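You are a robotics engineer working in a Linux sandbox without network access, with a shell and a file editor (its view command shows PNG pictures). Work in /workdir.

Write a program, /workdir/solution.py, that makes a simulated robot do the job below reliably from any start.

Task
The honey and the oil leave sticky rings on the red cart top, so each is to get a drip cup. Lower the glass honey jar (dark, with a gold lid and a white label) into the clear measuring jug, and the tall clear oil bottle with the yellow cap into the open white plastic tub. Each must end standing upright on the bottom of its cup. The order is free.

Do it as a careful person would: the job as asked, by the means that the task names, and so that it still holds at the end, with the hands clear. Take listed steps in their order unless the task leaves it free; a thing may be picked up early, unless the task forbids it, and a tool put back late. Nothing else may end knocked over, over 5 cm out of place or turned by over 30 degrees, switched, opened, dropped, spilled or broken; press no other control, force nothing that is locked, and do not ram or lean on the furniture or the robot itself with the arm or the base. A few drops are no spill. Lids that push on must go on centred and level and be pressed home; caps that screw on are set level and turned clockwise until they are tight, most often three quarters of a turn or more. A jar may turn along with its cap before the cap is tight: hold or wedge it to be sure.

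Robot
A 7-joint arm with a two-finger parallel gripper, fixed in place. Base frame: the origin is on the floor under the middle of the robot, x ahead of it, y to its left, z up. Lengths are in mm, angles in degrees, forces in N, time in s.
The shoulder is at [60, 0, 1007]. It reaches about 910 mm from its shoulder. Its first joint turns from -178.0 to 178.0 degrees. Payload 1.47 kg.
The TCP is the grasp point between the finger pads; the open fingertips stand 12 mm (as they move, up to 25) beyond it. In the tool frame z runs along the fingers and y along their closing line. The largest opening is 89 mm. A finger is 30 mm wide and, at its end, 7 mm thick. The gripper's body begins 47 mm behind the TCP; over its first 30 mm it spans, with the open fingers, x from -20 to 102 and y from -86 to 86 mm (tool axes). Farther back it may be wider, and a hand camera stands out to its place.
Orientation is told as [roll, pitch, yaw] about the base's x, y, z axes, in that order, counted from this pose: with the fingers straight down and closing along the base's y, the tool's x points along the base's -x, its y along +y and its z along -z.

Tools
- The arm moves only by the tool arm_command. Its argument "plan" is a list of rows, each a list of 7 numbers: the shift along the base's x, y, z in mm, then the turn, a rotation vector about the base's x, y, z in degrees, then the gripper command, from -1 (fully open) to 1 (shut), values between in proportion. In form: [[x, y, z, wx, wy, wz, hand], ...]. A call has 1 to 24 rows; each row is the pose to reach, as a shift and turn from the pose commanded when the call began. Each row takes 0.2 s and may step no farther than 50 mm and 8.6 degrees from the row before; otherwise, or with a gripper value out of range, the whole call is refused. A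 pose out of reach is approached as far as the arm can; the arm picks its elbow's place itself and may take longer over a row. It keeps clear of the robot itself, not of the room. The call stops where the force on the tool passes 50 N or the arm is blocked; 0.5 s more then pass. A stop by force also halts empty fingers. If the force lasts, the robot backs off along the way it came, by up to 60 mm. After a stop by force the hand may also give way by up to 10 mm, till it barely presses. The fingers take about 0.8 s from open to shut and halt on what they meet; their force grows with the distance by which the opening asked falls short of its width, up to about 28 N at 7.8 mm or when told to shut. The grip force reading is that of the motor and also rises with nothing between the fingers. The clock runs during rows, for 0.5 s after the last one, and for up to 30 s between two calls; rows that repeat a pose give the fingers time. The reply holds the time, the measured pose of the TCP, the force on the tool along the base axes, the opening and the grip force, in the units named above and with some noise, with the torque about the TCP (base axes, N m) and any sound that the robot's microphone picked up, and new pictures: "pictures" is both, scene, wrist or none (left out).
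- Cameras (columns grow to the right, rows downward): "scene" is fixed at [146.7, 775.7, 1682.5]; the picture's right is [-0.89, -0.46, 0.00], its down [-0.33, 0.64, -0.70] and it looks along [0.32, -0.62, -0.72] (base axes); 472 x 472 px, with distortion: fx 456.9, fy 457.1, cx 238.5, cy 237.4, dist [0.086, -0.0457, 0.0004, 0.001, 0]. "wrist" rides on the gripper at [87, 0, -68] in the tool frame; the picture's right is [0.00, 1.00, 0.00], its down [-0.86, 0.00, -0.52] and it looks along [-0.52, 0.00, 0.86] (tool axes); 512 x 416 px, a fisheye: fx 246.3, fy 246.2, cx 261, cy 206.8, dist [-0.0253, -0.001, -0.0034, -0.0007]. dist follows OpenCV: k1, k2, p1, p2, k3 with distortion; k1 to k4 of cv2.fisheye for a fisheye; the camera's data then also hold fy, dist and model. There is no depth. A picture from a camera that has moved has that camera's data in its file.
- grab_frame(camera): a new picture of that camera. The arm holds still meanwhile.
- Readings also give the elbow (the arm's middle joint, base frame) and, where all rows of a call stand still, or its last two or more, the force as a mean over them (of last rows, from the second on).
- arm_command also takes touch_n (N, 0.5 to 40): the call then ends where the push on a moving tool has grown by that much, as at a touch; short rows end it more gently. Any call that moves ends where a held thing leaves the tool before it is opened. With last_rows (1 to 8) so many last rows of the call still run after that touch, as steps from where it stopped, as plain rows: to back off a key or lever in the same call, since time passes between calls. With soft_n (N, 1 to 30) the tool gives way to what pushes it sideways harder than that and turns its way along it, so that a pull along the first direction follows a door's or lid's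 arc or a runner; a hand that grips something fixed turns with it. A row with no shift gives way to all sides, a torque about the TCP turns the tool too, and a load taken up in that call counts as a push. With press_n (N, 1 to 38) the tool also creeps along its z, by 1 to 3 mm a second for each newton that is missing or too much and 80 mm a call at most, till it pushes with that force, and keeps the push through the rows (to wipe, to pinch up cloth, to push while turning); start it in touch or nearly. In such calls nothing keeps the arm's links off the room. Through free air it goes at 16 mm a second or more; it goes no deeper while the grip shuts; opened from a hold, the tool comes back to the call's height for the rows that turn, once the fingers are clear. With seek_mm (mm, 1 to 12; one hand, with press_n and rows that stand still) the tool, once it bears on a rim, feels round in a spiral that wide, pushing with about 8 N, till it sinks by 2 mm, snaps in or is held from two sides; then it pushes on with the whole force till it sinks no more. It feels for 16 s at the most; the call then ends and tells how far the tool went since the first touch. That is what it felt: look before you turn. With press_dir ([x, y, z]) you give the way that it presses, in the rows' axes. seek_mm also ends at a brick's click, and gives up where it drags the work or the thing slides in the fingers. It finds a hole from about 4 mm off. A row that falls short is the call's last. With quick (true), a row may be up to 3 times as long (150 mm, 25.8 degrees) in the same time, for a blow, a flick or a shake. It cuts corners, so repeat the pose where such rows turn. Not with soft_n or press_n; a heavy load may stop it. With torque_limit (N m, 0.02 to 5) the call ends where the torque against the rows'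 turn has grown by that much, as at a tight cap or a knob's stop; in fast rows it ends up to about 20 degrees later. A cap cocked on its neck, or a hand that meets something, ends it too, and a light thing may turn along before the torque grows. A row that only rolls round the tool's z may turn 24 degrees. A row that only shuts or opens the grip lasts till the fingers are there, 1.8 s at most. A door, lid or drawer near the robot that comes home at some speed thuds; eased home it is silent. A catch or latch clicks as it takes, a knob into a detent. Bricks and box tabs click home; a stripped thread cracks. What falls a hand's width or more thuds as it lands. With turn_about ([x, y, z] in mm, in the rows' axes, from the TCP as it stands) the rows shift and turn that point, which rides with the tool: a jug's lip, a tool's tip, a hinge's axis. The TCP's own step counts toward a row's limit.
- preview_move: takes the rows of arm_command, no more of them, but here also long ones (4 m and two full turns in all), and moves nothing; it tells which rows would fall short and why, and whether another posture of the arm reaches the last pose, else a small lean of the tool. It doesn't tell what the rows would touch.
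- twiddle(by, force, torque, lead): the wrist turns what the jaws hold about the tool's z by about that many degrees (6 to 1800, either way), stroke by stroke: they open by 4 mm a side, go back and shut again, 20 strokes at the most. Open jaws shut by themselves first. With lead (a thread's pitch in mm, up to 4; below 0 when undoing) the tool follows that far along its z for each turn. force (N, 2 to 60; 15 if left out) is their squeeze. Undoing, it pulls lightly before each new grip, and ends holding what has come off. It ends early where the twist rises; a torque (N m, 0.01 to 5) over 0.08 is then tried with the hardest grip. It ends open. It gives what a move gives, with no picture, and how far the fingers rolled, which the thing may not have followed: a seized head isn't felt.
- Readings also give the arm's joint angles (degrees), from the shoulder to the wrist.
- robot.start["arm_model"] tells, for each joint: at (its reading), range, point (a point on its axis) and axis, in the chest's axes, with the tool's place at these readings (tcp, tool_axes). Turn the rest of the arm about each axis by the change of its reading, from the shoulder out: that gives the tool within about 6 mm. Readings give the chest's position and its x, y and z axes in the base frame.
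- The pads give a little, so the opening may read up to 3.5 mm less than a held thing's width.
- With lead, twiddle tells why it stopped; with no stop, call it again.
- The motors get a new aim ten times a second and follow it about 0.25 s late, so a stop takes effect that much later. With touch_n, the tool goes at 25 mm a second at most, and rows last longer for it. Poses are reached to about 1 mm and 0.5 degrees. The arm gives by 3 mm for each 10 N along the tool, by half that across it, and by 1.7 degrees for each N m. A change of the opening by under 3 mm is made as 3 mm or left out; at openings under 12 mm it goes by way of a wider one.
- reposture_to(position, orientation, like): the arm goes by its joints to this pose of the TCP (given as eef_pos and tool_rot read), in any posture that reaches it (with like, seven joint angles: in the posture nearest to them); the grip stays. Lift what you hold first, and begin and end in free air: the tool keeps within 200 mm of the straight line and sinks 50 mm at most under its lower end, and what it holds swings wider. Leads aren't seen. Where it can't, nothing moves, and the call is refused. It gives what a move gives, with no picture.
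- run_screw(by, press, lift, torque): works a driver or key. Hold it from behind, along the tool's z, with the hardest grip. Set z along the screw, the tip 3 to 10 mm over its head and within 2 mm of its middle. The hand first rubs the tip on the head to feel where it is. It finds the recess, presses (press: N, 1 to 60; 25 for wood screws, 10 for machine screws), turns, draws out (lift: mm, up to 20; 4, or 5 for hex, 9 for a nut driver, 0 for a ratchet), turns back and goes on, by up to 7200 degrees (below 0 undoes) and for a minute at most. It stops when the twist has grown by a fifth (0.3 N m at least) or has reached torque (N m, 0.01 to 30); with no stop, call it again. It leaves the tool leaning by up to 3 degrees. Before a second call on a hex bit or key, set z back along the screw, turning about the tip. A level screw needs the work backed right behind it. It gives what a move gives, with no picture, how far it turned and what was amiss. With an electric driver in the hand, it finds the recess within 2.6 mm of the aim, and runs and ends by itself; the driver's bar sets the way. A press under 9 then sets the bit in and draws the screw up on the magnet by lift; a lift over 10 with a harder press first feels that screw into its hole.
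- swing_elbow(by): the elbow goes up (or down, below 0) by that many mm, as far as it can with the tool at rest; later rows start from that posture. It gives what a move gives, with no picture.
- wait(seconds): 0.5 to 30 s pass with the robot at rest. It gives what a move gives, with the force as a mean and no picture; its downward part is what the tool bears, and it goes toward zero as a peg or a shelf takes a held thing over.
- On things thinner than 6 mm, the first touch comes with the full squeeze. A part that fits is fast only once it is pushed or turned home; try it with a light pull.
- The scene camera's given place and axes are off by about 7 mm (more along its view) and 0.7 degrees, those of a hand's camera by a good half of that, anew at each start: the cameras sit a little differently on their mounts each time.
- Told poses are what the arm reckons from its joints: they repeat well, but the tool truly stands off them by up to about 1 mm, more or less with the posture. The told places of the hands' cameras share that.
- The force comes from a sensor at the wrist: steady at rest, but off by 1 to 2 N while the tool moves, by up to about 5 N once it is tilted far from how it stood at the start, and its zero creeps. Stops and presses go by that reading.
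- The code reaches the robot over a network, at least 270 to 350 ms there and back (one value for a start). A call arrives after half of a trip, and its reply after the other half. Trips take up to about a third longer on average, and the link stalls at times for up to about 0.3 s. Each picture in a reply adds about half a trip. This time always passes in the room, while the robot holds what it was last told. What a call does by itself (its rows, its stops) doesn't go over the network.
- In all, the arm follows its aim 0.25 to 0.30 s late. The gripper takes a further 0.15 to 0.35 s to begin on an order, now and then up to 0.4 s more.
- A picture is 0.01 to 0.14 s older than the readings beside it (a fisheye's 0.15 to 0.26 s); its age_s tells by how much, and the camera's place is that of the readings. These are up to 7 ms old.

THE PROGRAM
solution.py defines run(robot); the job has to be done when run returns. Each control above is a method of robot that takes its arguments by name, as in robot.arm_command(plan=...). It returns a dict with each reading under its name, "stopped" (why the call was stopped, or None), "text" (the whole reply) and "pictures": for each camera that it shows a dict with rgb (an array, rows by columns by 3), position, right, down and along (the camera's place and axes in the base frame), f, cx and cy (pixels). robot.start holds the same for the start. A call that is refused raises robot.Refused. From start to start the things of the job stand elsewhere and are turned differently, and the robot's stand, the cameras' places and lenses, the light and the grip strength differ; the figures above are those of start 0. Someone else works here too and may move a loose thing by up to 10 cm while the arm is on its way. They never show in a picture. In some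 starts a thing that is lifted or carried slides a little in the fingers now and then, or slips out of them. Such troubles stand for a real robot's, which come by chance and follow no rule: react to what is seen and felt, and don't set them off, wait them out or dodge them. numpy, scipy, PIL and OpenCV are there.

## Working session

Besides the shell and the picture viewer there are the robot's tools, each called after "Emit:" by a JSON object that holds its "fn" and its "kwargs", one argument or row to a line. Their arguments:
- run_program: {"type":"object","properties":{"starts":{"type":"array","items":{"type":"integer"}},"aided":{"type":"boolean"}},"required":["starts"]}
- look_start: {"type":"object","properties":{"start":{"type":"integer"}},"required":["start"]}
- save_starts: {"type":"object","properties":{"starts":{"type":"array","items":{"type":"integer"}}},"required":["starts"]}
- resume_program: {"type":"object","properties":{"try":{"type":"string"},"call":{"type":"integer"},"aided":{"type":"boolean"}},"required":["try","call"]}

Start 0 reads:
t: 0.0
eef_pos: [75.3, 311.2, 1291.4]
tool_rot: [0.0, -0.1, 0.1]
ft_force: [0.0, 0.0, 0.0]
wrist_torque: [0.0, 0.0, 0.0]
finger_gap: 89.0
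grasp_force: 0.0
joint angles: [81.5, -15.2, 4.0, 75.9, 1.1, 119.2, -94.2]
elbow: [52.8, -25.0, 1304.0]
chest position: [-0.1, -0.1, 1006.9]
chest axes: [[1.0, 0.0004, 0.0], [-0.0004, 1.0, 0.0], [0.0, 0.0, 1.0]]
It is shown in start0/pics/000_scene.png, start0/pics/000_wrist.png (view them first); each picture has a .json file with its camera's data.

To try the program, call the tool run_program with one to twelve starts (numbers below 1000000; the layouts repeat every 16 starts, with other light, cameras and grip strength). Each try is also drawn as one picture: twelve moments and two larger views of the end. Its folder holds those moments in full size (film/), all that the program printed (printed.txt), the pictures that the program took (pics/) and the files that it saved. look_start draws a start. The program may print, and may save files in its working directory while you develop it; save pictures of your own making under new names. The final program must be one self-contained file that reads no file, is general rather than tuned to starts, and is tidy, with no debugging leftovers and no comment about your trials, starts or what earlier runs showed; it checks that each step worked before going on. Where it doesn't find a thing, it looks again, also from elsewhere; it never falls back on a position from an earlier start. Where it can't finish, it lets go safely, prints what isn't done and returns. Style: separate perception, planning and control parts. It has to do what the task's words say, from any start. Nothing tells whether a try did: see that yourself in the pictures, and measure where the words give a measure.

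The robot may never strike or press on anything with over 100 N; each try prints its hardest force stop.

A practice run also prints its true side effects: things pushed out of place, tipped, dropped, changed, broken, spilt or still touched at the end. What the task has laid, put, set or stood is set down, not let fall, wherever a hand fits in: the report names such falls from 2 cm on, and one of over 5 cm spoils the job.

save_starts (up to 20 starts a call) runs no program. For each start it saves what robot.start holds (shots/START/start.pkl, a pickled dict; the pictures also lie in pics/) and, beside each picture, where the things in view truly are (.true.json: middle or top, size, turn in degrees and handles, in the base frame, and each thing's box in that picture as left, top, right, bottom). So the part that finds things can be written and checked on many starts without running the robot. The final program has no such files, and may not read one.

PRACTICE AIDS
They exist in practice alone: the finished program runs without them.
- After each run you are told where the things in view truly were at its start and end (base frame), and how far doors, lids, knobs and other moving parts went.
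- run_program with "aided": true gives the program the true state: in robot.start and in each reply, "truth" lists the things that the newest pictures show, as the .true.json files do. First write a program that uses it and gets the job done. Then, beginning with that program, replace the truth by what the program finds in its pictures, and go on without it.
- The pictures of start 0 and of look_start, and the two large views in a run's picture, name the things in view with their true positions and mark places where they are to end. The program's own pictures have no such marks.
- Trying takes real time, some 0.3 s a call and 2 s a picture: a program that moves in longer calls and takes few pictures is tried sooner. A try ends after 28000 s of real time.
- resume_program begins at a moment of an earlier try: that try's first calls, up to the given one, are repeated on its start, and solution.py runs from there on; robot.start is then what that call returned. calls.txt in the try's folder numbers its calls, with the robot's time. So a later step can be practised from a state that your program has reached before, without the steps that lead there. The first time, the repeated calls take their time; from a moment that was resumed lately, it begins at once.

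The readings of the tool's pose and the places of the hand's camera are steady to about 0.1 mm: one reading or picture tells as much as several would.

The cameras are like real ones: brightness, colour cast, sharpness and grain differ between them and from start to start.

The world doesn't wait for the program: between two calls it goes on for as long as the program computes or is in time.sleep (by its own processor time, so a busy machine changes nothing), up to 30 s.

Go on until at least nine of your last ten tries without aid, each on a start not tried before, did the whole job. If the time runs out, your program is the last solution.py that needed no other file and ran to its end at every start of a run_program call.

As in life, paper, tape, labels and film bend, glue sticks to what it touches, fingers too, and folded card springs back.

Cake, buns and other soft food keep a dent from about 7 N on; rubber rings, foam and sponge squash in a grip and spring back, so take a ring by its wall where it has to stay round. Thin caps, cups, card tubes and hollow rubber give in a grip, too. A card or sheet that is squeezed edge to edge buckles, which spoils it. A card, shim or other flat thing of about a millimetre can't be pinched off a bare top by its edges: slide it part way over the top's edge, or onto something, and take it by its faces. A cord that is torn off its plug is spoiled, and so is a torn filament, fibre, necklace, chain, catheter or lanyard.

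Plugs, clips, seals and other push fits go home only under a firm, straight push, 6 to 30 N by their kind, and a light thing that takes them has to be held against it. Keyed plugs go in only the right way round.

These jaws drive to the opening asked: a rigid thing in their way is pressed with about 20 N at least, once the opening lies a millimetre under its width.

```bash
cd /workdir; ls -laR . | head -50; cat start0/pics/*.json; nproc; free -g; python3 -c "import cv2, scipy, numpy; print(cv2.__version__, scipy.__version__, numpy.__version__)"; pip list 2>/dev/null
```

```text
.:
total 16
drwxr-xr-x  4 agent agent 4096 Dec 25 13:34 .
drwxr-xr-x 22 root  root  4096 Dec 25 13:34 ..
drwxr-xr-x  2 agent agent 4096 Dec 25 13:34 pics
drwxr-xr-x  3 agent agent 4096 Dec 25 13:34 start0

./pics:
total 8
drwxr-xr-x 2 agent agent 4096 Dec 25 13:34 .
drwxr-xr-x 4 agent agent 4096 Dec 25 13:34 ..

./start0:
total 12
drwxr-xr-x 3 agent agent 4096 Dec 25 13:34 .
drwxr-xr-x 4 agent agent 4096 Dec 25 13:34 ..
drwxr-xr-x 2 agent agent 4096 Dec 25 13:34 pics

./start0/pics:
total 596
drwxr-xr-x 2 agent agent   4096 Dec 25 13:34 .
drwxr-xr-x 3 agent agent   4096 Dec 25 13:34 ..
-rw-r--r-- 1 agent agent    271 Jan  1  1970 000_scene.json
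-rw-r--r-- 1 agent agent 338270 Jan  1  1970 000_scene.png
-rw-r--r-- 1 agent agent    269 Jan  1  1970 000_wrist.json
-rw-r--r-- 1 agent agent 252206 Jan  1  1970 000_wrist.png
{"position": [146.7, 775.7, 1682.5], "right": [-0.8885, -0.4589, 0.0], "down": [-0.3287, 0.6365, -0.6978], "along": [0.3202, -0.62, -0.7163], "f": 456.9, "cx": 238.5, "cy": 237.4, "fy": 457.1, "dist": [0.086, -0.0457, 0.0004, 0.001, 0], "model": "radial", "age_s": 0.103}{"position": [-11.3, 310.6, 1358.2], "right": [-0.0026, 1.0, 0.0002], "down": [0.8553, 0.0021, 0.518], "along": [0.518, 0.0015, -0.8553], "f": 246.3, "cx": 261.0, "cy": 206.8, "fy": 246.2, "dist": [-0.0253, -0.001, -0.0034, -0.0007], "model": "fisheye", "age_s": 0.226}2
               total        used        free      shared  buff/cache   available
Mem:               3           0           3           0           0           3
Swap:              0           0           0
4.12.0 1.16.1 2.3.5
```

View /workdir/start0/pics/000_scene.png

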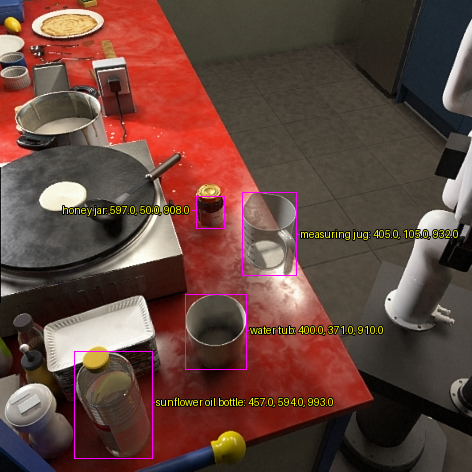

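View /workdir/start0/pics/000_wrist.png

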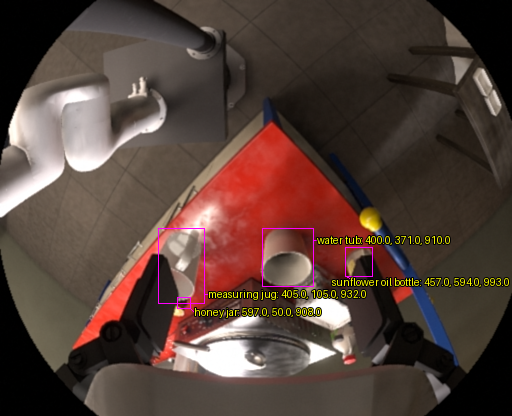

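Emit:
{"fn": "save_starts", "kwargs": {
  "starts": [0,1,2,3,4,5,6,7,8,9,10,11,12,13,14,15]
}}

```text
shots/0: start.pkl, pics/000_scene.true.json, pics/000_wrist.true.json
shots/1: start.pkl, pics/000_scene.true.json, pics/000_wrist.true.json
shots/2: start.pkl, pics/000_scene.true.json, pics/000_wrist.true.json
shots/3: start.pkl, pics/000_scene.true.json, pics/000_wrist.true.json
shots/4: start.pkl, pics/000_scene.true.json, pics/000_wrist.true.json
shots/5: start.pkl, pics/000_scene.true.json, pics/000_wrist.true.json
shots/6: start.pkl, pics/000_scene.true.json, pics/000_wrist.true.json
shots/7: start.pkl, pics/000_scene.true.json, pics/000_wrist.true.json
shots/8: start.pkl, pics/000_scene.true.json, pics/000_wrist.true.json
shots/9: start.pkl, pics/000_scene.true.json, pics/000_wrist.true.json
shots/10: start.pkl, pics/000_scene.true.json, pics/000_wrist.true.json
shots/11: start.pkl, pics/000_scene.true.json, pics/000_wrist.true.json
shots/12: start.pkl, pics/000_scene.true.json, pics/000_wrist.true.json
shots/13: start.pkl, pics/000_scene.true.json, pics/000_wrist.true.json
shots/14: start.pkl, pics/000_scene.true.json, pics/000_wrist.true.json
shots/15: start.pkl, pics/000_scene.true.json, pics/000_wrist.true.json
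```

```bash
cd /workdir; ls -R shots/0; cat shots/0/pics/*.true.json; python3 -c "
import pickle, numpy as np
s=pickle.load(open('shots/0/start.pkl','rb'))
for k,v in s.items():
    if k=='pictures':
        for c,p in v.items(): print(c,{a:(b if a!='rgb' else b.shape) for a,b in p.items()})
    else: print(k,v)
"
```

```text
shots/0:
pics
start.pkl

shots/0/pics:
000_scene.json
000_scene.png
000_scene.true.json
000_wrist.json
000_wrist.png
000_wrist.true.json
{"time_s": 0.0, "things": [{"name": "honey jar", "centre": [597.0, 50.0, 908.0], "size": [70.0, 70.0, 96.0], "yaw": -99.0, "tilt": 0, "foot_top_z": [860.0, 956.0], "box": [196, 196, 224, 228]}, {"name": "measuring jug", "centre": [405.0, 105.0, 932.0], "size": [173.0, 120.0, 145.0], "yaw": 145.0, "tilt": 0, "foot_top_z": [860.0, 1005.0], "handles": [[339.0, 152.0, 940.0]], "box": [242, 192, 296, 275]}, {"name": "sunflower oil bottle", "centre": [457.0, 594.0, 993.0], "size": [82.0, 82.0, 265.0], "yaw": -123.0, "tilt": 0, "foot_top_z": [860.0, 1125.0], "box": [74, 351, 152, 458]}, {"name": "water tub", "centre": [400.0, 371.0, 910.0], "size": [116.0, 113.0, 100.0], "yaw": -144.0, "tilt": 0, "foot_top_z": [860.0, 960.0], "box": [185, 294, 246, 369]}]}{"time_s": 0.0, "things": [{"name": "honey jar", "centre": [597.0, 50.0, 908.0], "size": [70.0, 70.0, 96.0], "yaw": -99.0, "tilt": 0, "foot_top_z": [860.0, 956.0], "box": [177, 297, 190, 308]}, {"name": "measuring jug", "centre": [405.0, 105.0, 932.0], "size": [173.0, 120.0, 145.0], "yaw": 145.0, "tilt": 0, "foot_top_z": [860.0, 1005.0], "handles": [[339.0, 152.0, 940.0]], "box": [158, 228, 204, 303]}, {"name": "sunflower oil bottle", "centre": [457.0, 594.0, 993.0], "size": [82.0, 82.0, 265.0], "yaw": -123.0, "tilt": 0, "foot_top_z": [860.0, 1125.0], "box": [345, 247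, 372, 276]}, {"name": "water tub", "centre": [400.0, 371.0, 910.0], "size": [116.0, 113.0, 100.0], "yaw": -144.0, "tilt": 0, "foot_top_z": [860.0, 960.0], "box": [262, 228, 313, 286]}]}stopped None
text t: 0.0
eef_pos: [75.3, 311.2, 1291.4]
tool_rot: [0.0, -0.1, 0.1]
ft_force: [0.0, 0.0, 0.0]
wrist_torque: [0.0, 0.0, 0.0]
finger_gap: 89.0
grasp_force: 0.0
joint angles: [81.5, -15.2, 4.0, 75.9, 1.1, 119.2, -94.2]
elbow: [52.8, -25.0, 1304.0]
chest position: [-0.1, -0.1, 1006.9]
chest axes: [[1.0, 0.0004, 0.0], [-0.0004, 1.0, 0.0], [0.0, 0.0, 1.0]]
t 0.0
eef_pos [75.3, 311.2, 1291.4]
tool_rot [0.0, -0.1, 0.1]
ft_force [0.0, 0.0, 0.0]
wrist_torque [0.0, 0.0, 0.0]
finger_gap 89.0
grasp_force 0.0
joint angles [81.5, -15.2, 4.0, 75.9, 1.1, 119.2, -94.2]
elbow [52.8, -25.0, 1304.0]
chest position [-0.1, -0.1, 1006.9]
chest axes [[1.0, 0.0004, 0.0], [-0.0004, 1.0, 0.0], [0.0, 0.0, 1.0]]
scene {'position': array([ 146.7,  775.7, 1682.5]), 'right': array([-0.8885, -0.4589,  0.    ]), 'down': array([-0.3287,  0.6365, -0.6978]), 'along': array([ 0.3202, -0.62  , -0.7163]), 'f': 456.9, 'cx': 238.5, 'cy': 237.4, 'fy': 457.1, 'dist': array([ 0.086 , -0.0457,  0.0004,  0.001 ,  0.    ]), 'model': 'radial', 'age_s': 0.103, 'rgb': (472, 472, 3)}
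wrist {'position': array([ -11.3,  310.6, 1358.2]), 'right': array([-2.6e-03,  1.0e+00,  2.0e-04]), 'down': array([0.8553, 0.0021, 0.518 ]), 'along': array([ 0.518 ,  0.0015, -0.8553]), 'f': 246.3, 'cx': 261.0, 'cy': 206.8, 'fy': 246.2, 'dist': array([-0.0253, -0.001 , -0.0034, -0.0007]), 'model': 'fisheye', 'age_s': 0.226, 'rgb': (416, 512, 3)}
arm_model {'at': [81.51, -15.16, 3.96, 75.92, 1.12, 119.19, -94.17], 'range': [[-175.0, 175.0], [-116.0, 118.0], [-175.0, 175.0], [-3.0, 181.0], [-175.0, 175.0], [-95.0, 178.0], [-175.0, 175.0]], 'point': [[60.0, 0.0, 0.0], [60.0, 0.0, 0.0], [48.7, -75.8, 282.8], [52.6, -25.3, 296.5], [69.6, 235.4, 531.2], [69.6, 235.4, 531.2], [75.1, 311.2, 434.2]], 'axis': [[0.0, 0.0, 1.0], [-0.989, 0.1476, 0.0], [-0.0386, -0.2586, 0.9652], [-0.9965, 0.0814, -0.0181], [0.0623, 0.8707, 0.4878], [-0.9974, 0.0718, -0.001], [0.001, 0.0, -1.0]], 'slides': [False, False, False, False, False, False, False], 'tcp': [75.3, 311.2, 284.4], 'tool_axes': [[-1.0, -0.0009, -0.001], [-0.0009, 1.0, 0.0], [0.001, 0.0, -1.0]]}
```

```bash
cd /workdir; mkdir -p w; python3 -c "
import pickle, numpy as np, cv2, json
for cam in ['scene','wrist']:
  for g in range(4):
    ims=[]
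    for i in range(g*4,g*4+4):
        s=pickle.load(open(f'shots/{i}/start.pkl','rb'))
        im=s['pictures'][cam]['rgb'][:,:,::-1].copy()
        im=cv2.resize(im,None,fx=1.6,fy=1.6,interpolation=cv2.INTER_CUBIC)
        cv2.putText(im,str(i),(5,25),0,0.8,(0,255,0),2)
        ims.append(im)
    H=max(i.shape[0] for i in ims);W=max(i.shape[1] for i in ims)
    ims=[cv2.copyMakeBorder(i,0,H-i.shape[0],0,W-i.shape[1],0) for i in ims]
    cv2.imwrite(f'w/{cam}{g}.png',np.vstack([np.hstack(ims[:2]),np.hstack(ims[2:])]))
for i in range(16):
    s=pickle.load(open(f'shots/{i}/start.pkl','rb'))
    print(i,s['eef_pos'],s['tool_rot'],s['pictures']['scene']['position'],s['pictures']['scene']['along'],s['pictures']['scene']['f'],s['pictures']['scene']['rgb'].shape,s['pictures']['wrist']['rgb'].shape,s.get('chest position'))
"
```

```text
0 [75.3, 311.2, 1291.4] [0.0, -0.1, 0.1] [ 146.7  775.7 1682.5] [ 0.3202 -0.62   -0.7163] 456.9 (472, 472, 3) (416, 512, 3) [-0.1, -0.1, 1006.9]
1 [399.1, 234.2, 1261.7] [0.0, 0.0, 0.1] [ 492.7 -465.2 1558.2] [-0.1902  0.7708 -0.608 ] 511.9 (472, 472, 3) (416, 512, 3) [-0.1, -0.2, 1006.9]
2 [375.4, 64.8, 1262.7] [0.0, 0.0, 0.0] [  347.8 -1124.6  2166.4] [-0.0387  0.7382 -0.6734] 624.4 (472, 472, 3) (416, 512, 3) [-0.1, -0.1, 1006.9]
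3 [150.9, 399.5, 1219.0] [0.0, 0.0, 0.0] [ 560.2  163.  1972.1] [-0.1923  0.0113 -0.9813] 417.0 (472, 472, 3) (416, 512, 3) [0.0, -0.1, 1007.0]
4 [322.5, 221.1, 1258.8] [-0.1, 0.0, 0.1] [ 334.8  218.5 2003. ] [ 0.1302 -0.0583 -0.9898] 335.7 (472, 472, 3) (416, 512, 3) [-0.2, -0.1, 1006.9]
5 [391.2, -13.6, 1224.9] [0.0, 0.0, 0.1] [ 366.1  227.9 1939.7] [-0.0049 -0.0375 -0.9993] 406.9 (472, 472, 3) (416, 512, 3) [0.1, 0.1, 1006.9]
6 [197.2, 253.0, 1305.0] [-0.1, 0.0, -0.1] [ 717.6 -730.7 1710.8] [-0.3185  0.7761 -0.5443] 624.4 (472, 472, 3) (416, 512, 3) [0.1, -0.1, 1007.1]
7 [391.4, -18.5, 1223.0] [-0.1, 0.0, 0.1] [ 690.3 -490.1 1524.7] [-0.3822  0.7286 -0.5684] 485.7 (472, 472, 3) (416, 512, 3) [-0.1, 0.1, 1007.0]
8 [369.1, -5.2, 1196.2] [-0.1, 0.0, 0.1] [ 488.2  145.5 1967.2] [-0.1053 -0.0547 -0.9929] 411.1 (472, 472, 3) (416, 512, 3) [-0.1, 0.0, 1007.0]
9 [298.5, 117.3, 1215.3] [-0.1, 0.0, 0.0] [ 203.   188.8 1960.1] [ 0.1639 -0.1012 -0.9813] 405.7 (472, 472, 3) (416, 512, 3) [0.1, -0.0, 1006.9]
10 [304.4, -100.6, 1313.3] [0.0, 0.0, 0.0] [ 577.7  370.8 1972.7] [-0.1592 -0.1866 -0.9694] 360.5 (472, 472, 3) (416, 512, 3) [0.2, -0.1, 1007.2]
11 [153.7, -360.5, 1233.0] [-0.1, 0.0, 0.1] [-372.2 -543.5 1587.3] [ 0.8092  0.2561 -0.5288] 415.3 (472, 472, 3) (416, 512, 3) [0.0, -0.1, 1007.0]
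12 [189.5, 316.1, 1267.1] [0.0, 0.0, 0.1] [ 557.5  -73.2 1938.6] [-0.1984  0.2445 -0.9491] 463.2 (472, 472, 3) (416, 512, 3) [-0.1, 0.2, 1007.1]
13 [199.6, 309.7, 1286.2] [0.1, 0.0, 0.0] [ 658.4  173.7 1894.3] [-0.3736  0.0157 -0.9274] 386.6 (472, 472, 3) (416, 512, 3) [0.1, 0.1, 1007.2]
14 [391.5, 12.3, 1252.4] [0.0, 0.0, 0.0] [ 489.3  319.7 2004. ] [-0.1186 -0.118  -0.9859] 319.4 (472, 472, 3) (416, 512, 3) [-0.0, -0.2, 1006.9]
15 [384.5, 76.3, 1250.5] [-0.1, -0.2, 0.0] [ 505.2  207.9 1912.3] [-0.2322 -0.039  -0.9719] 479.4 (472, 472, 3) (416, 512, 3) [-0.1, -0.0, 1007.2]
```

View /workdir/w/scene0.png

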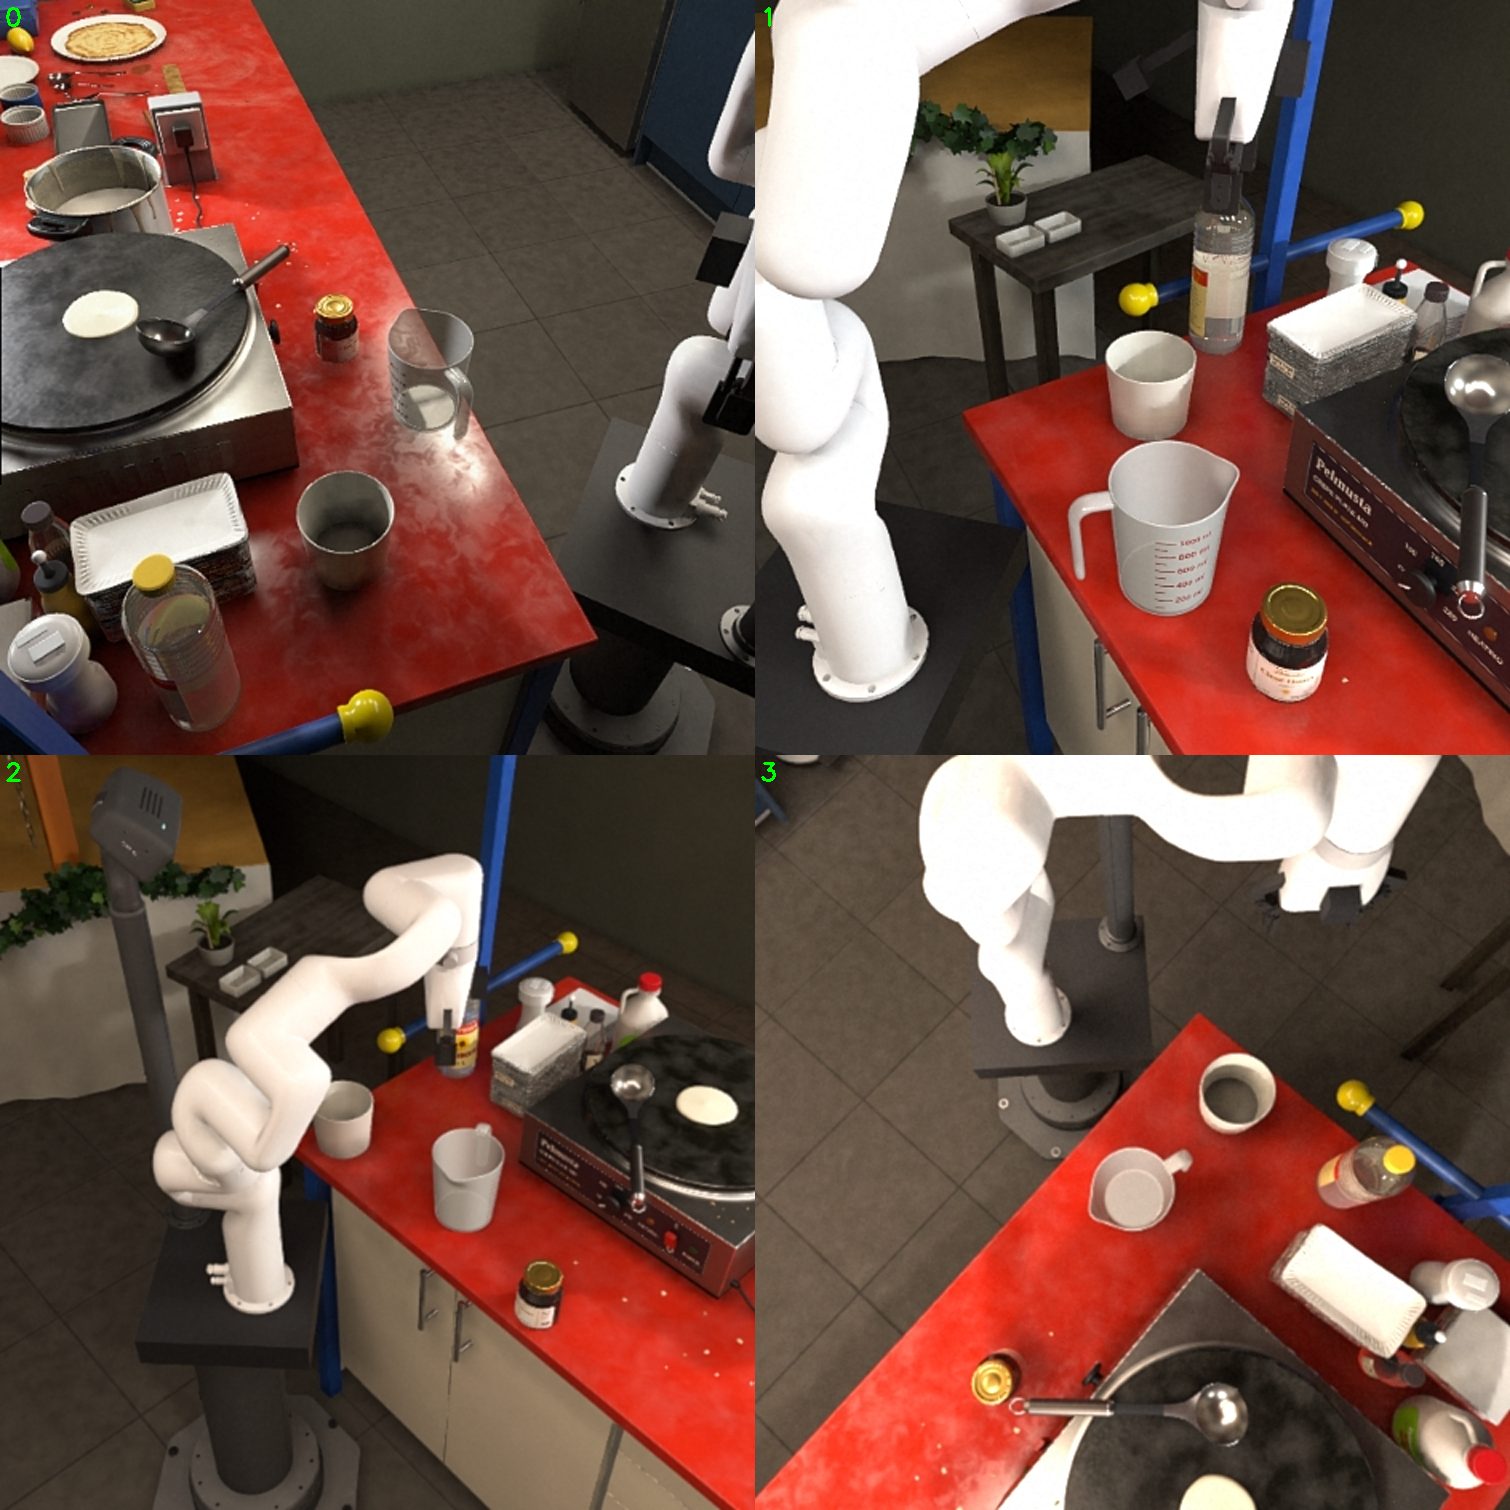

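View /workdir/w/scene1.png

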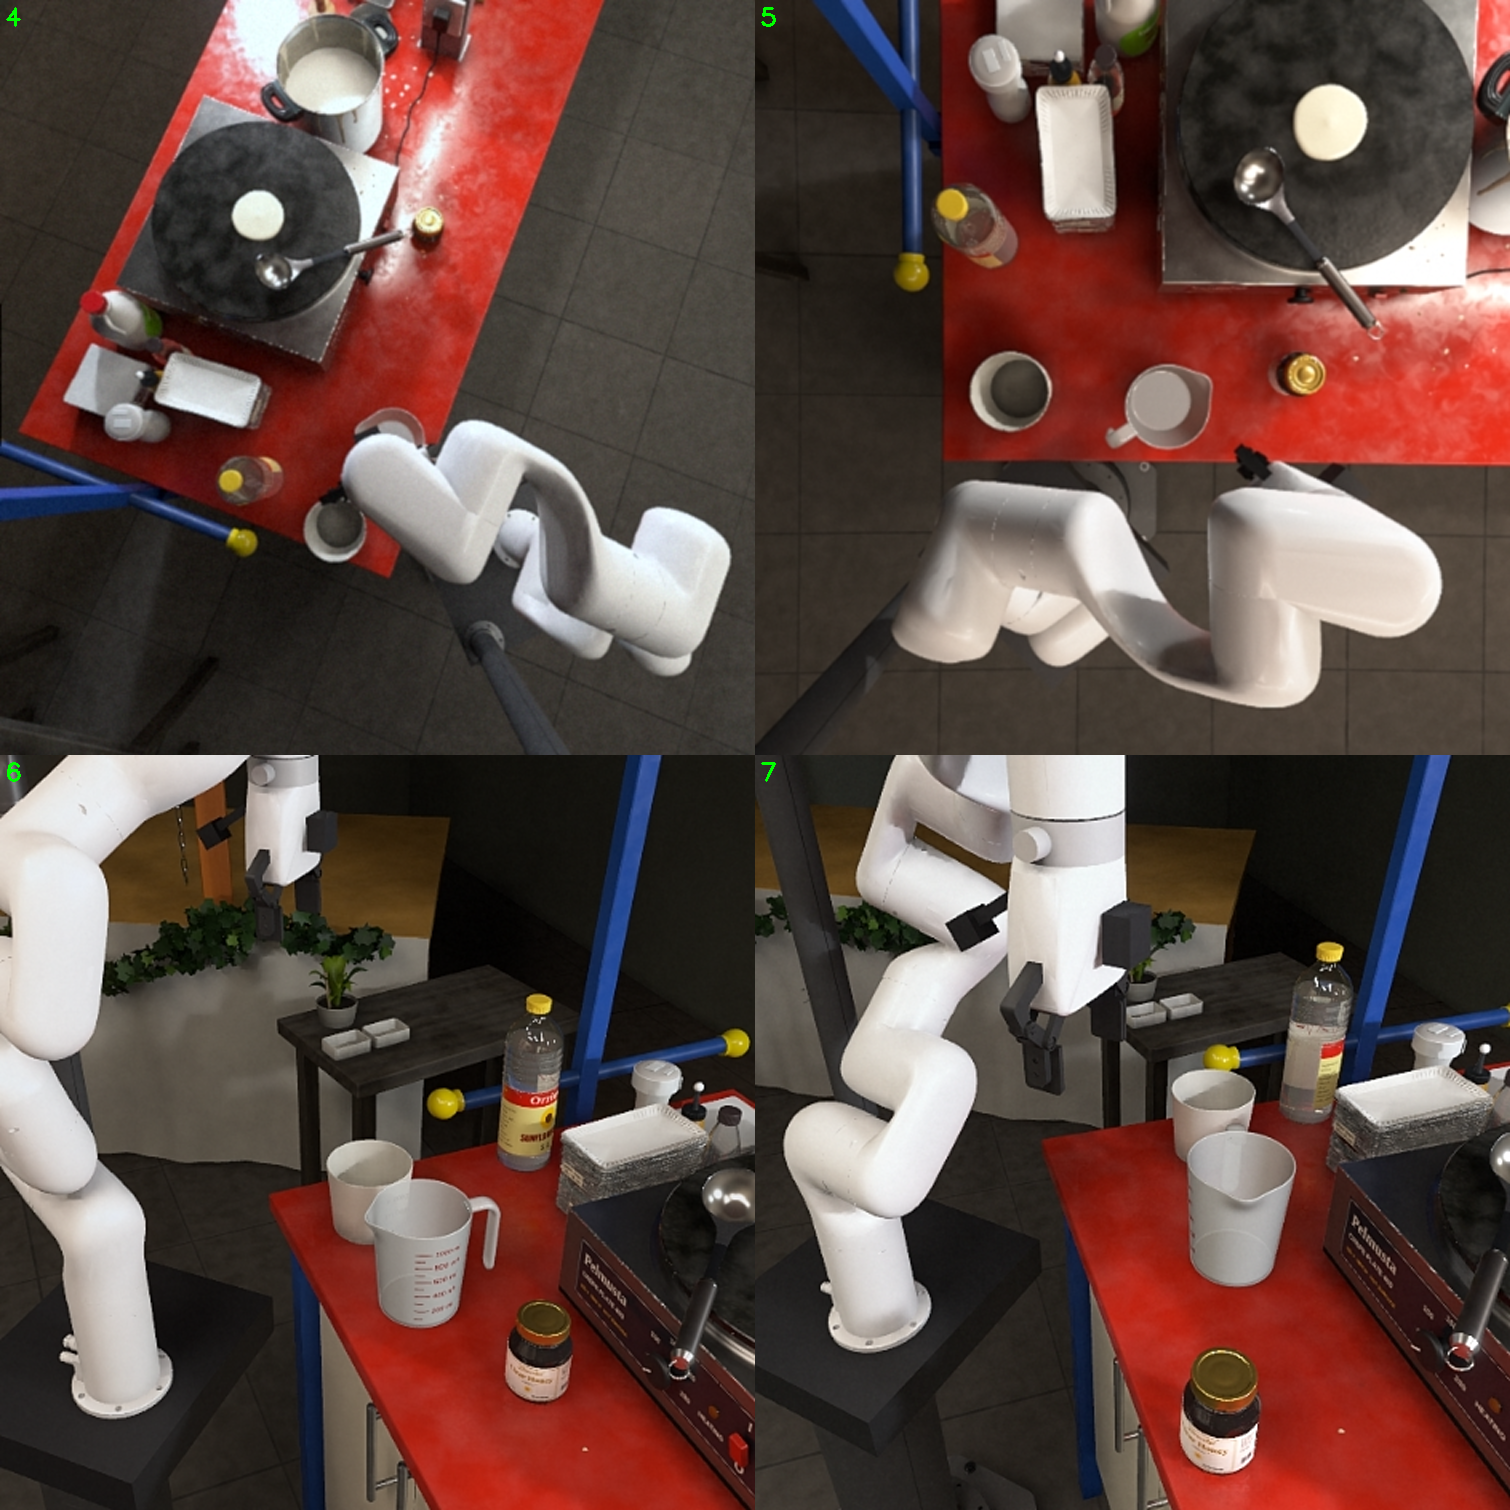

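View /workdir/w/scene2.png

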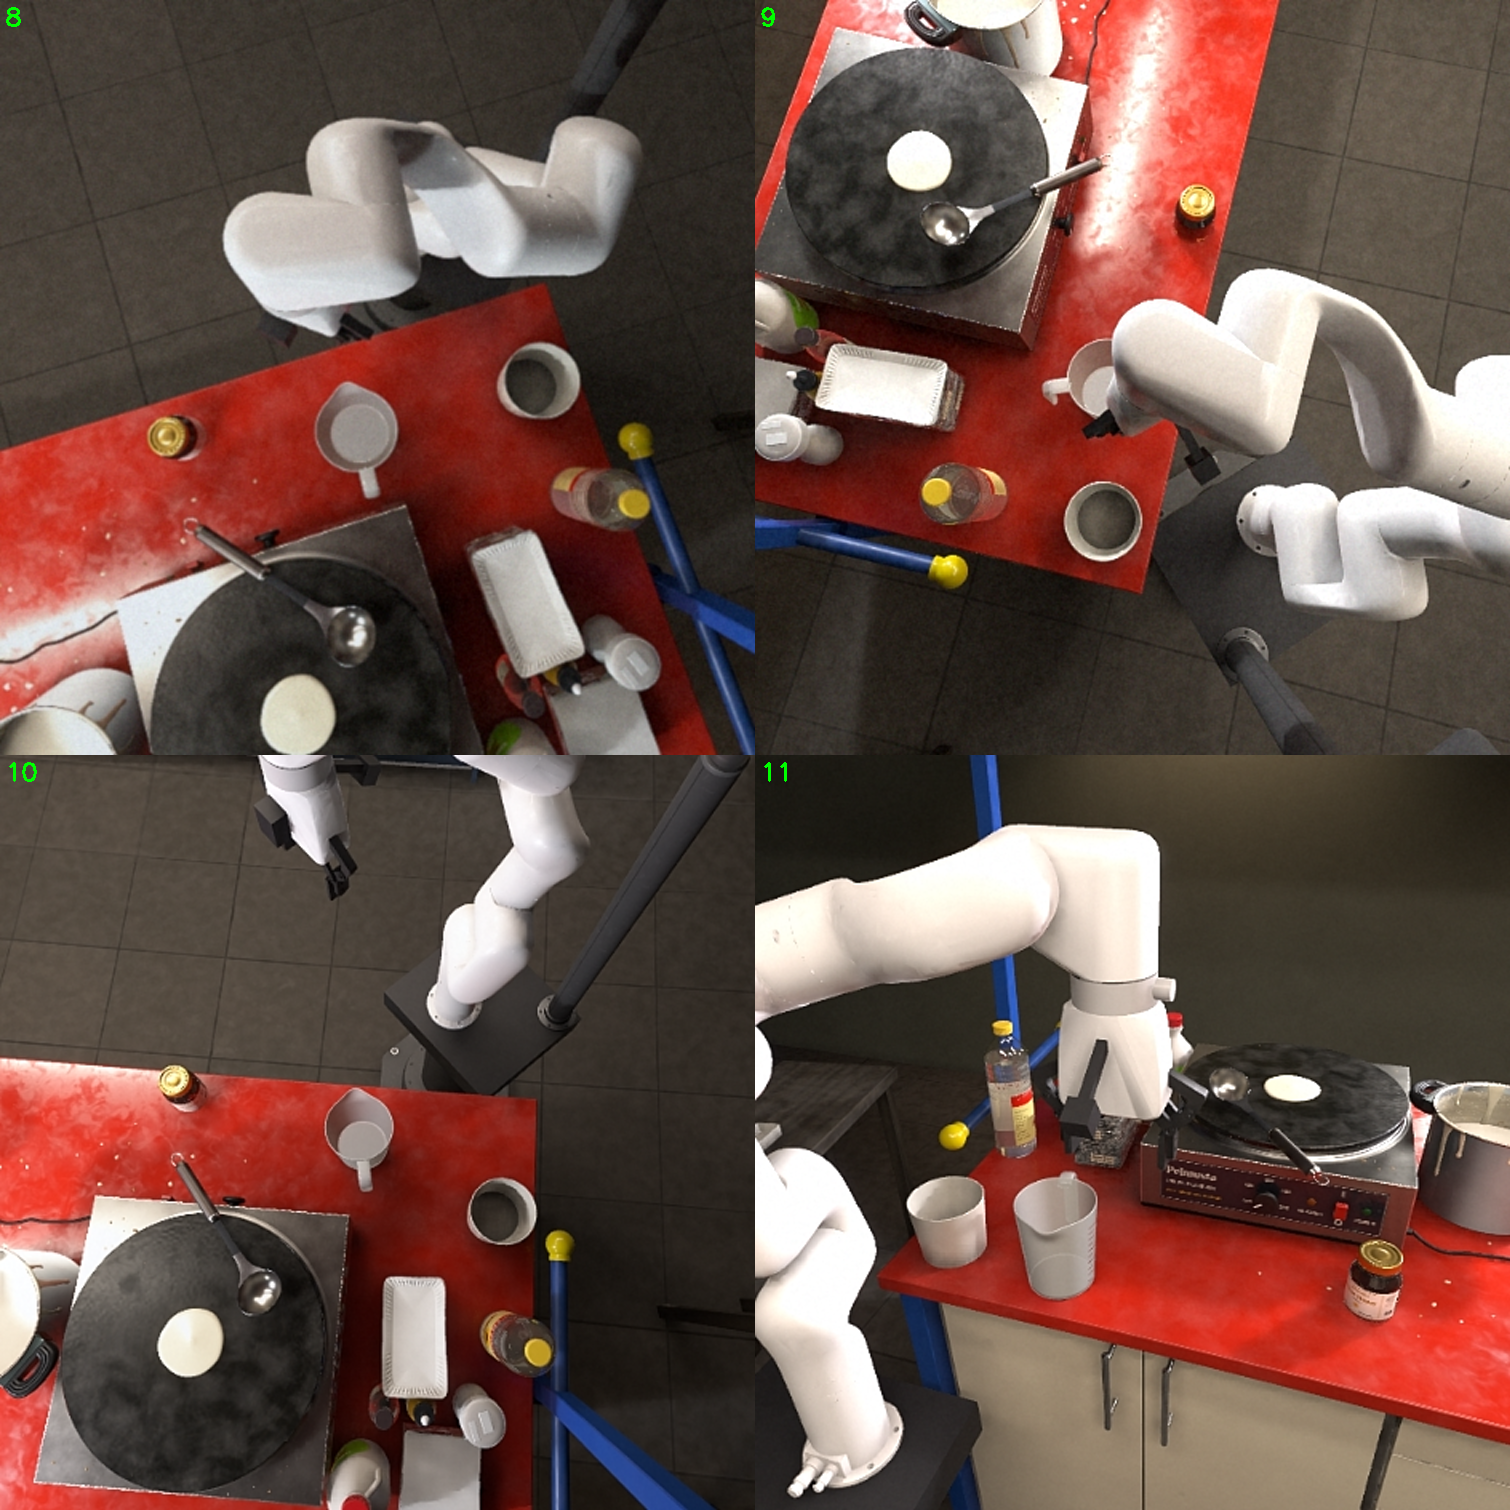

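View /workdir/w/scene3.png

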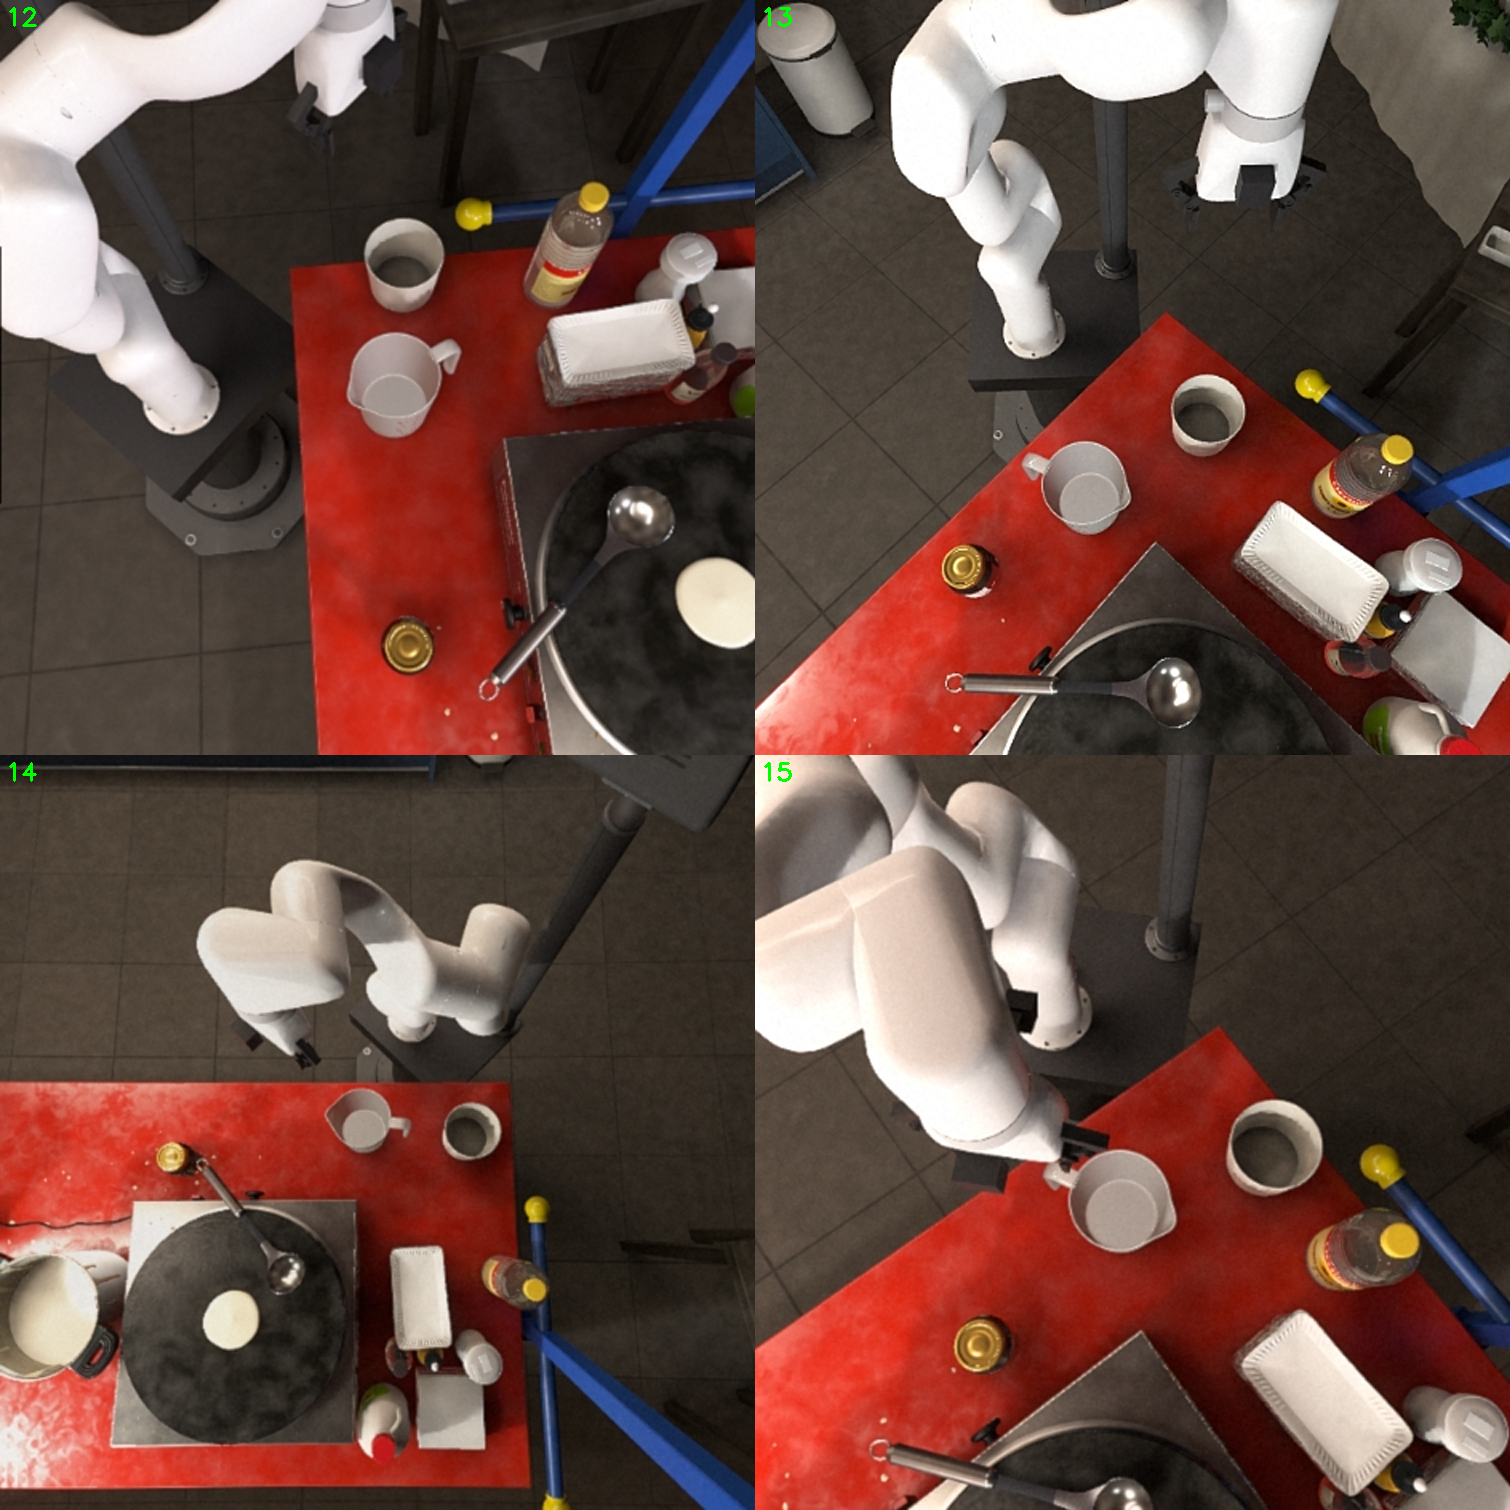

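```bash
cd /workdir; python3 -c "
import json
for i in range(16):
    d={}
    for c in ['scene','wrist']:
        for t in json.load(open(f'shots/{i}/pics/000_{c}.true.json'))['things']:
            d.setdefault(t['name'],[t,''])[1]+=c[0]
    print(i)
    for n,(t,c) in sorted(d.items()): print('   ',n,c,t['centre'],t['size'],t['yaw'],t['foot_top_z'],t.get('handles',''))
"
```

```text
0
    honey jar sw [597.0, 50.0, 908.0] [70.0, 70.0, 96.0] -99.0 [860.0, 956.0] 
    measuring jug sw [405.0, 105.0, 932.0] [173.0, 120.0, 145.0] 145.0 [860.0, 1005.0] [[339.0, 152.0, 940.0]]
    sunflower oil bottle sw [457.0, 594.0, 993.0] [82.0, 82.0, 265.0] -123.0 [860.0, 1125.0] 
    water tub sw [400.0, 371.0, 910.0] [116.0, 113.0, 100.0] -144.0 [860.0, 960.0] 
1
    honey jar sw [517.0, 11.0, 908.0] [70.0, 70.0, 96.0] 7.0 [860.0, 956.0] 
    ladle sw [659.0, 137.0, 1046.0] [311.0, 72.0, 51.0] -95.0 [1015.0, 1077.0] 
    lid sw [517.0, 11.0, 952.0] [60.0, 59.0, 14.0] 7.0 [945.0, 959.0] 
    measuring jug sw [369.0, 85.0, 932.0] [173.0, 120.0, 145.0] -151.0 [860.0, 1005.0] [[298.0, 47.0, 940.0]]
    paper tray sssssswwwwww [531.0, 465.0, 981.0] [100.0, 180.0, 8.0] -41.0 [977.0, 985.0] 
    paper tray pack sw [531.0, 465.0, 940.0] [96.0, 176.0, 54.0] -41.0 [913.0, 967.0] 
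    sunflower oil bottle sw [355.0, 545.0, 993.0] [82.0, 82.0, 265.0] 10.0 [860.0, 1125.0] Traceback (most recent call last):
  File "<string>", line 9, in <module>
    for n,(t,c) in sorted(d.items()): print('   ',n,c,t['centre'],t['size'],t['yaw'],t['foot_top_z'],t.get('handles',''))
                                                                  ~^^^^^^^^
KeyError: 'size'
```

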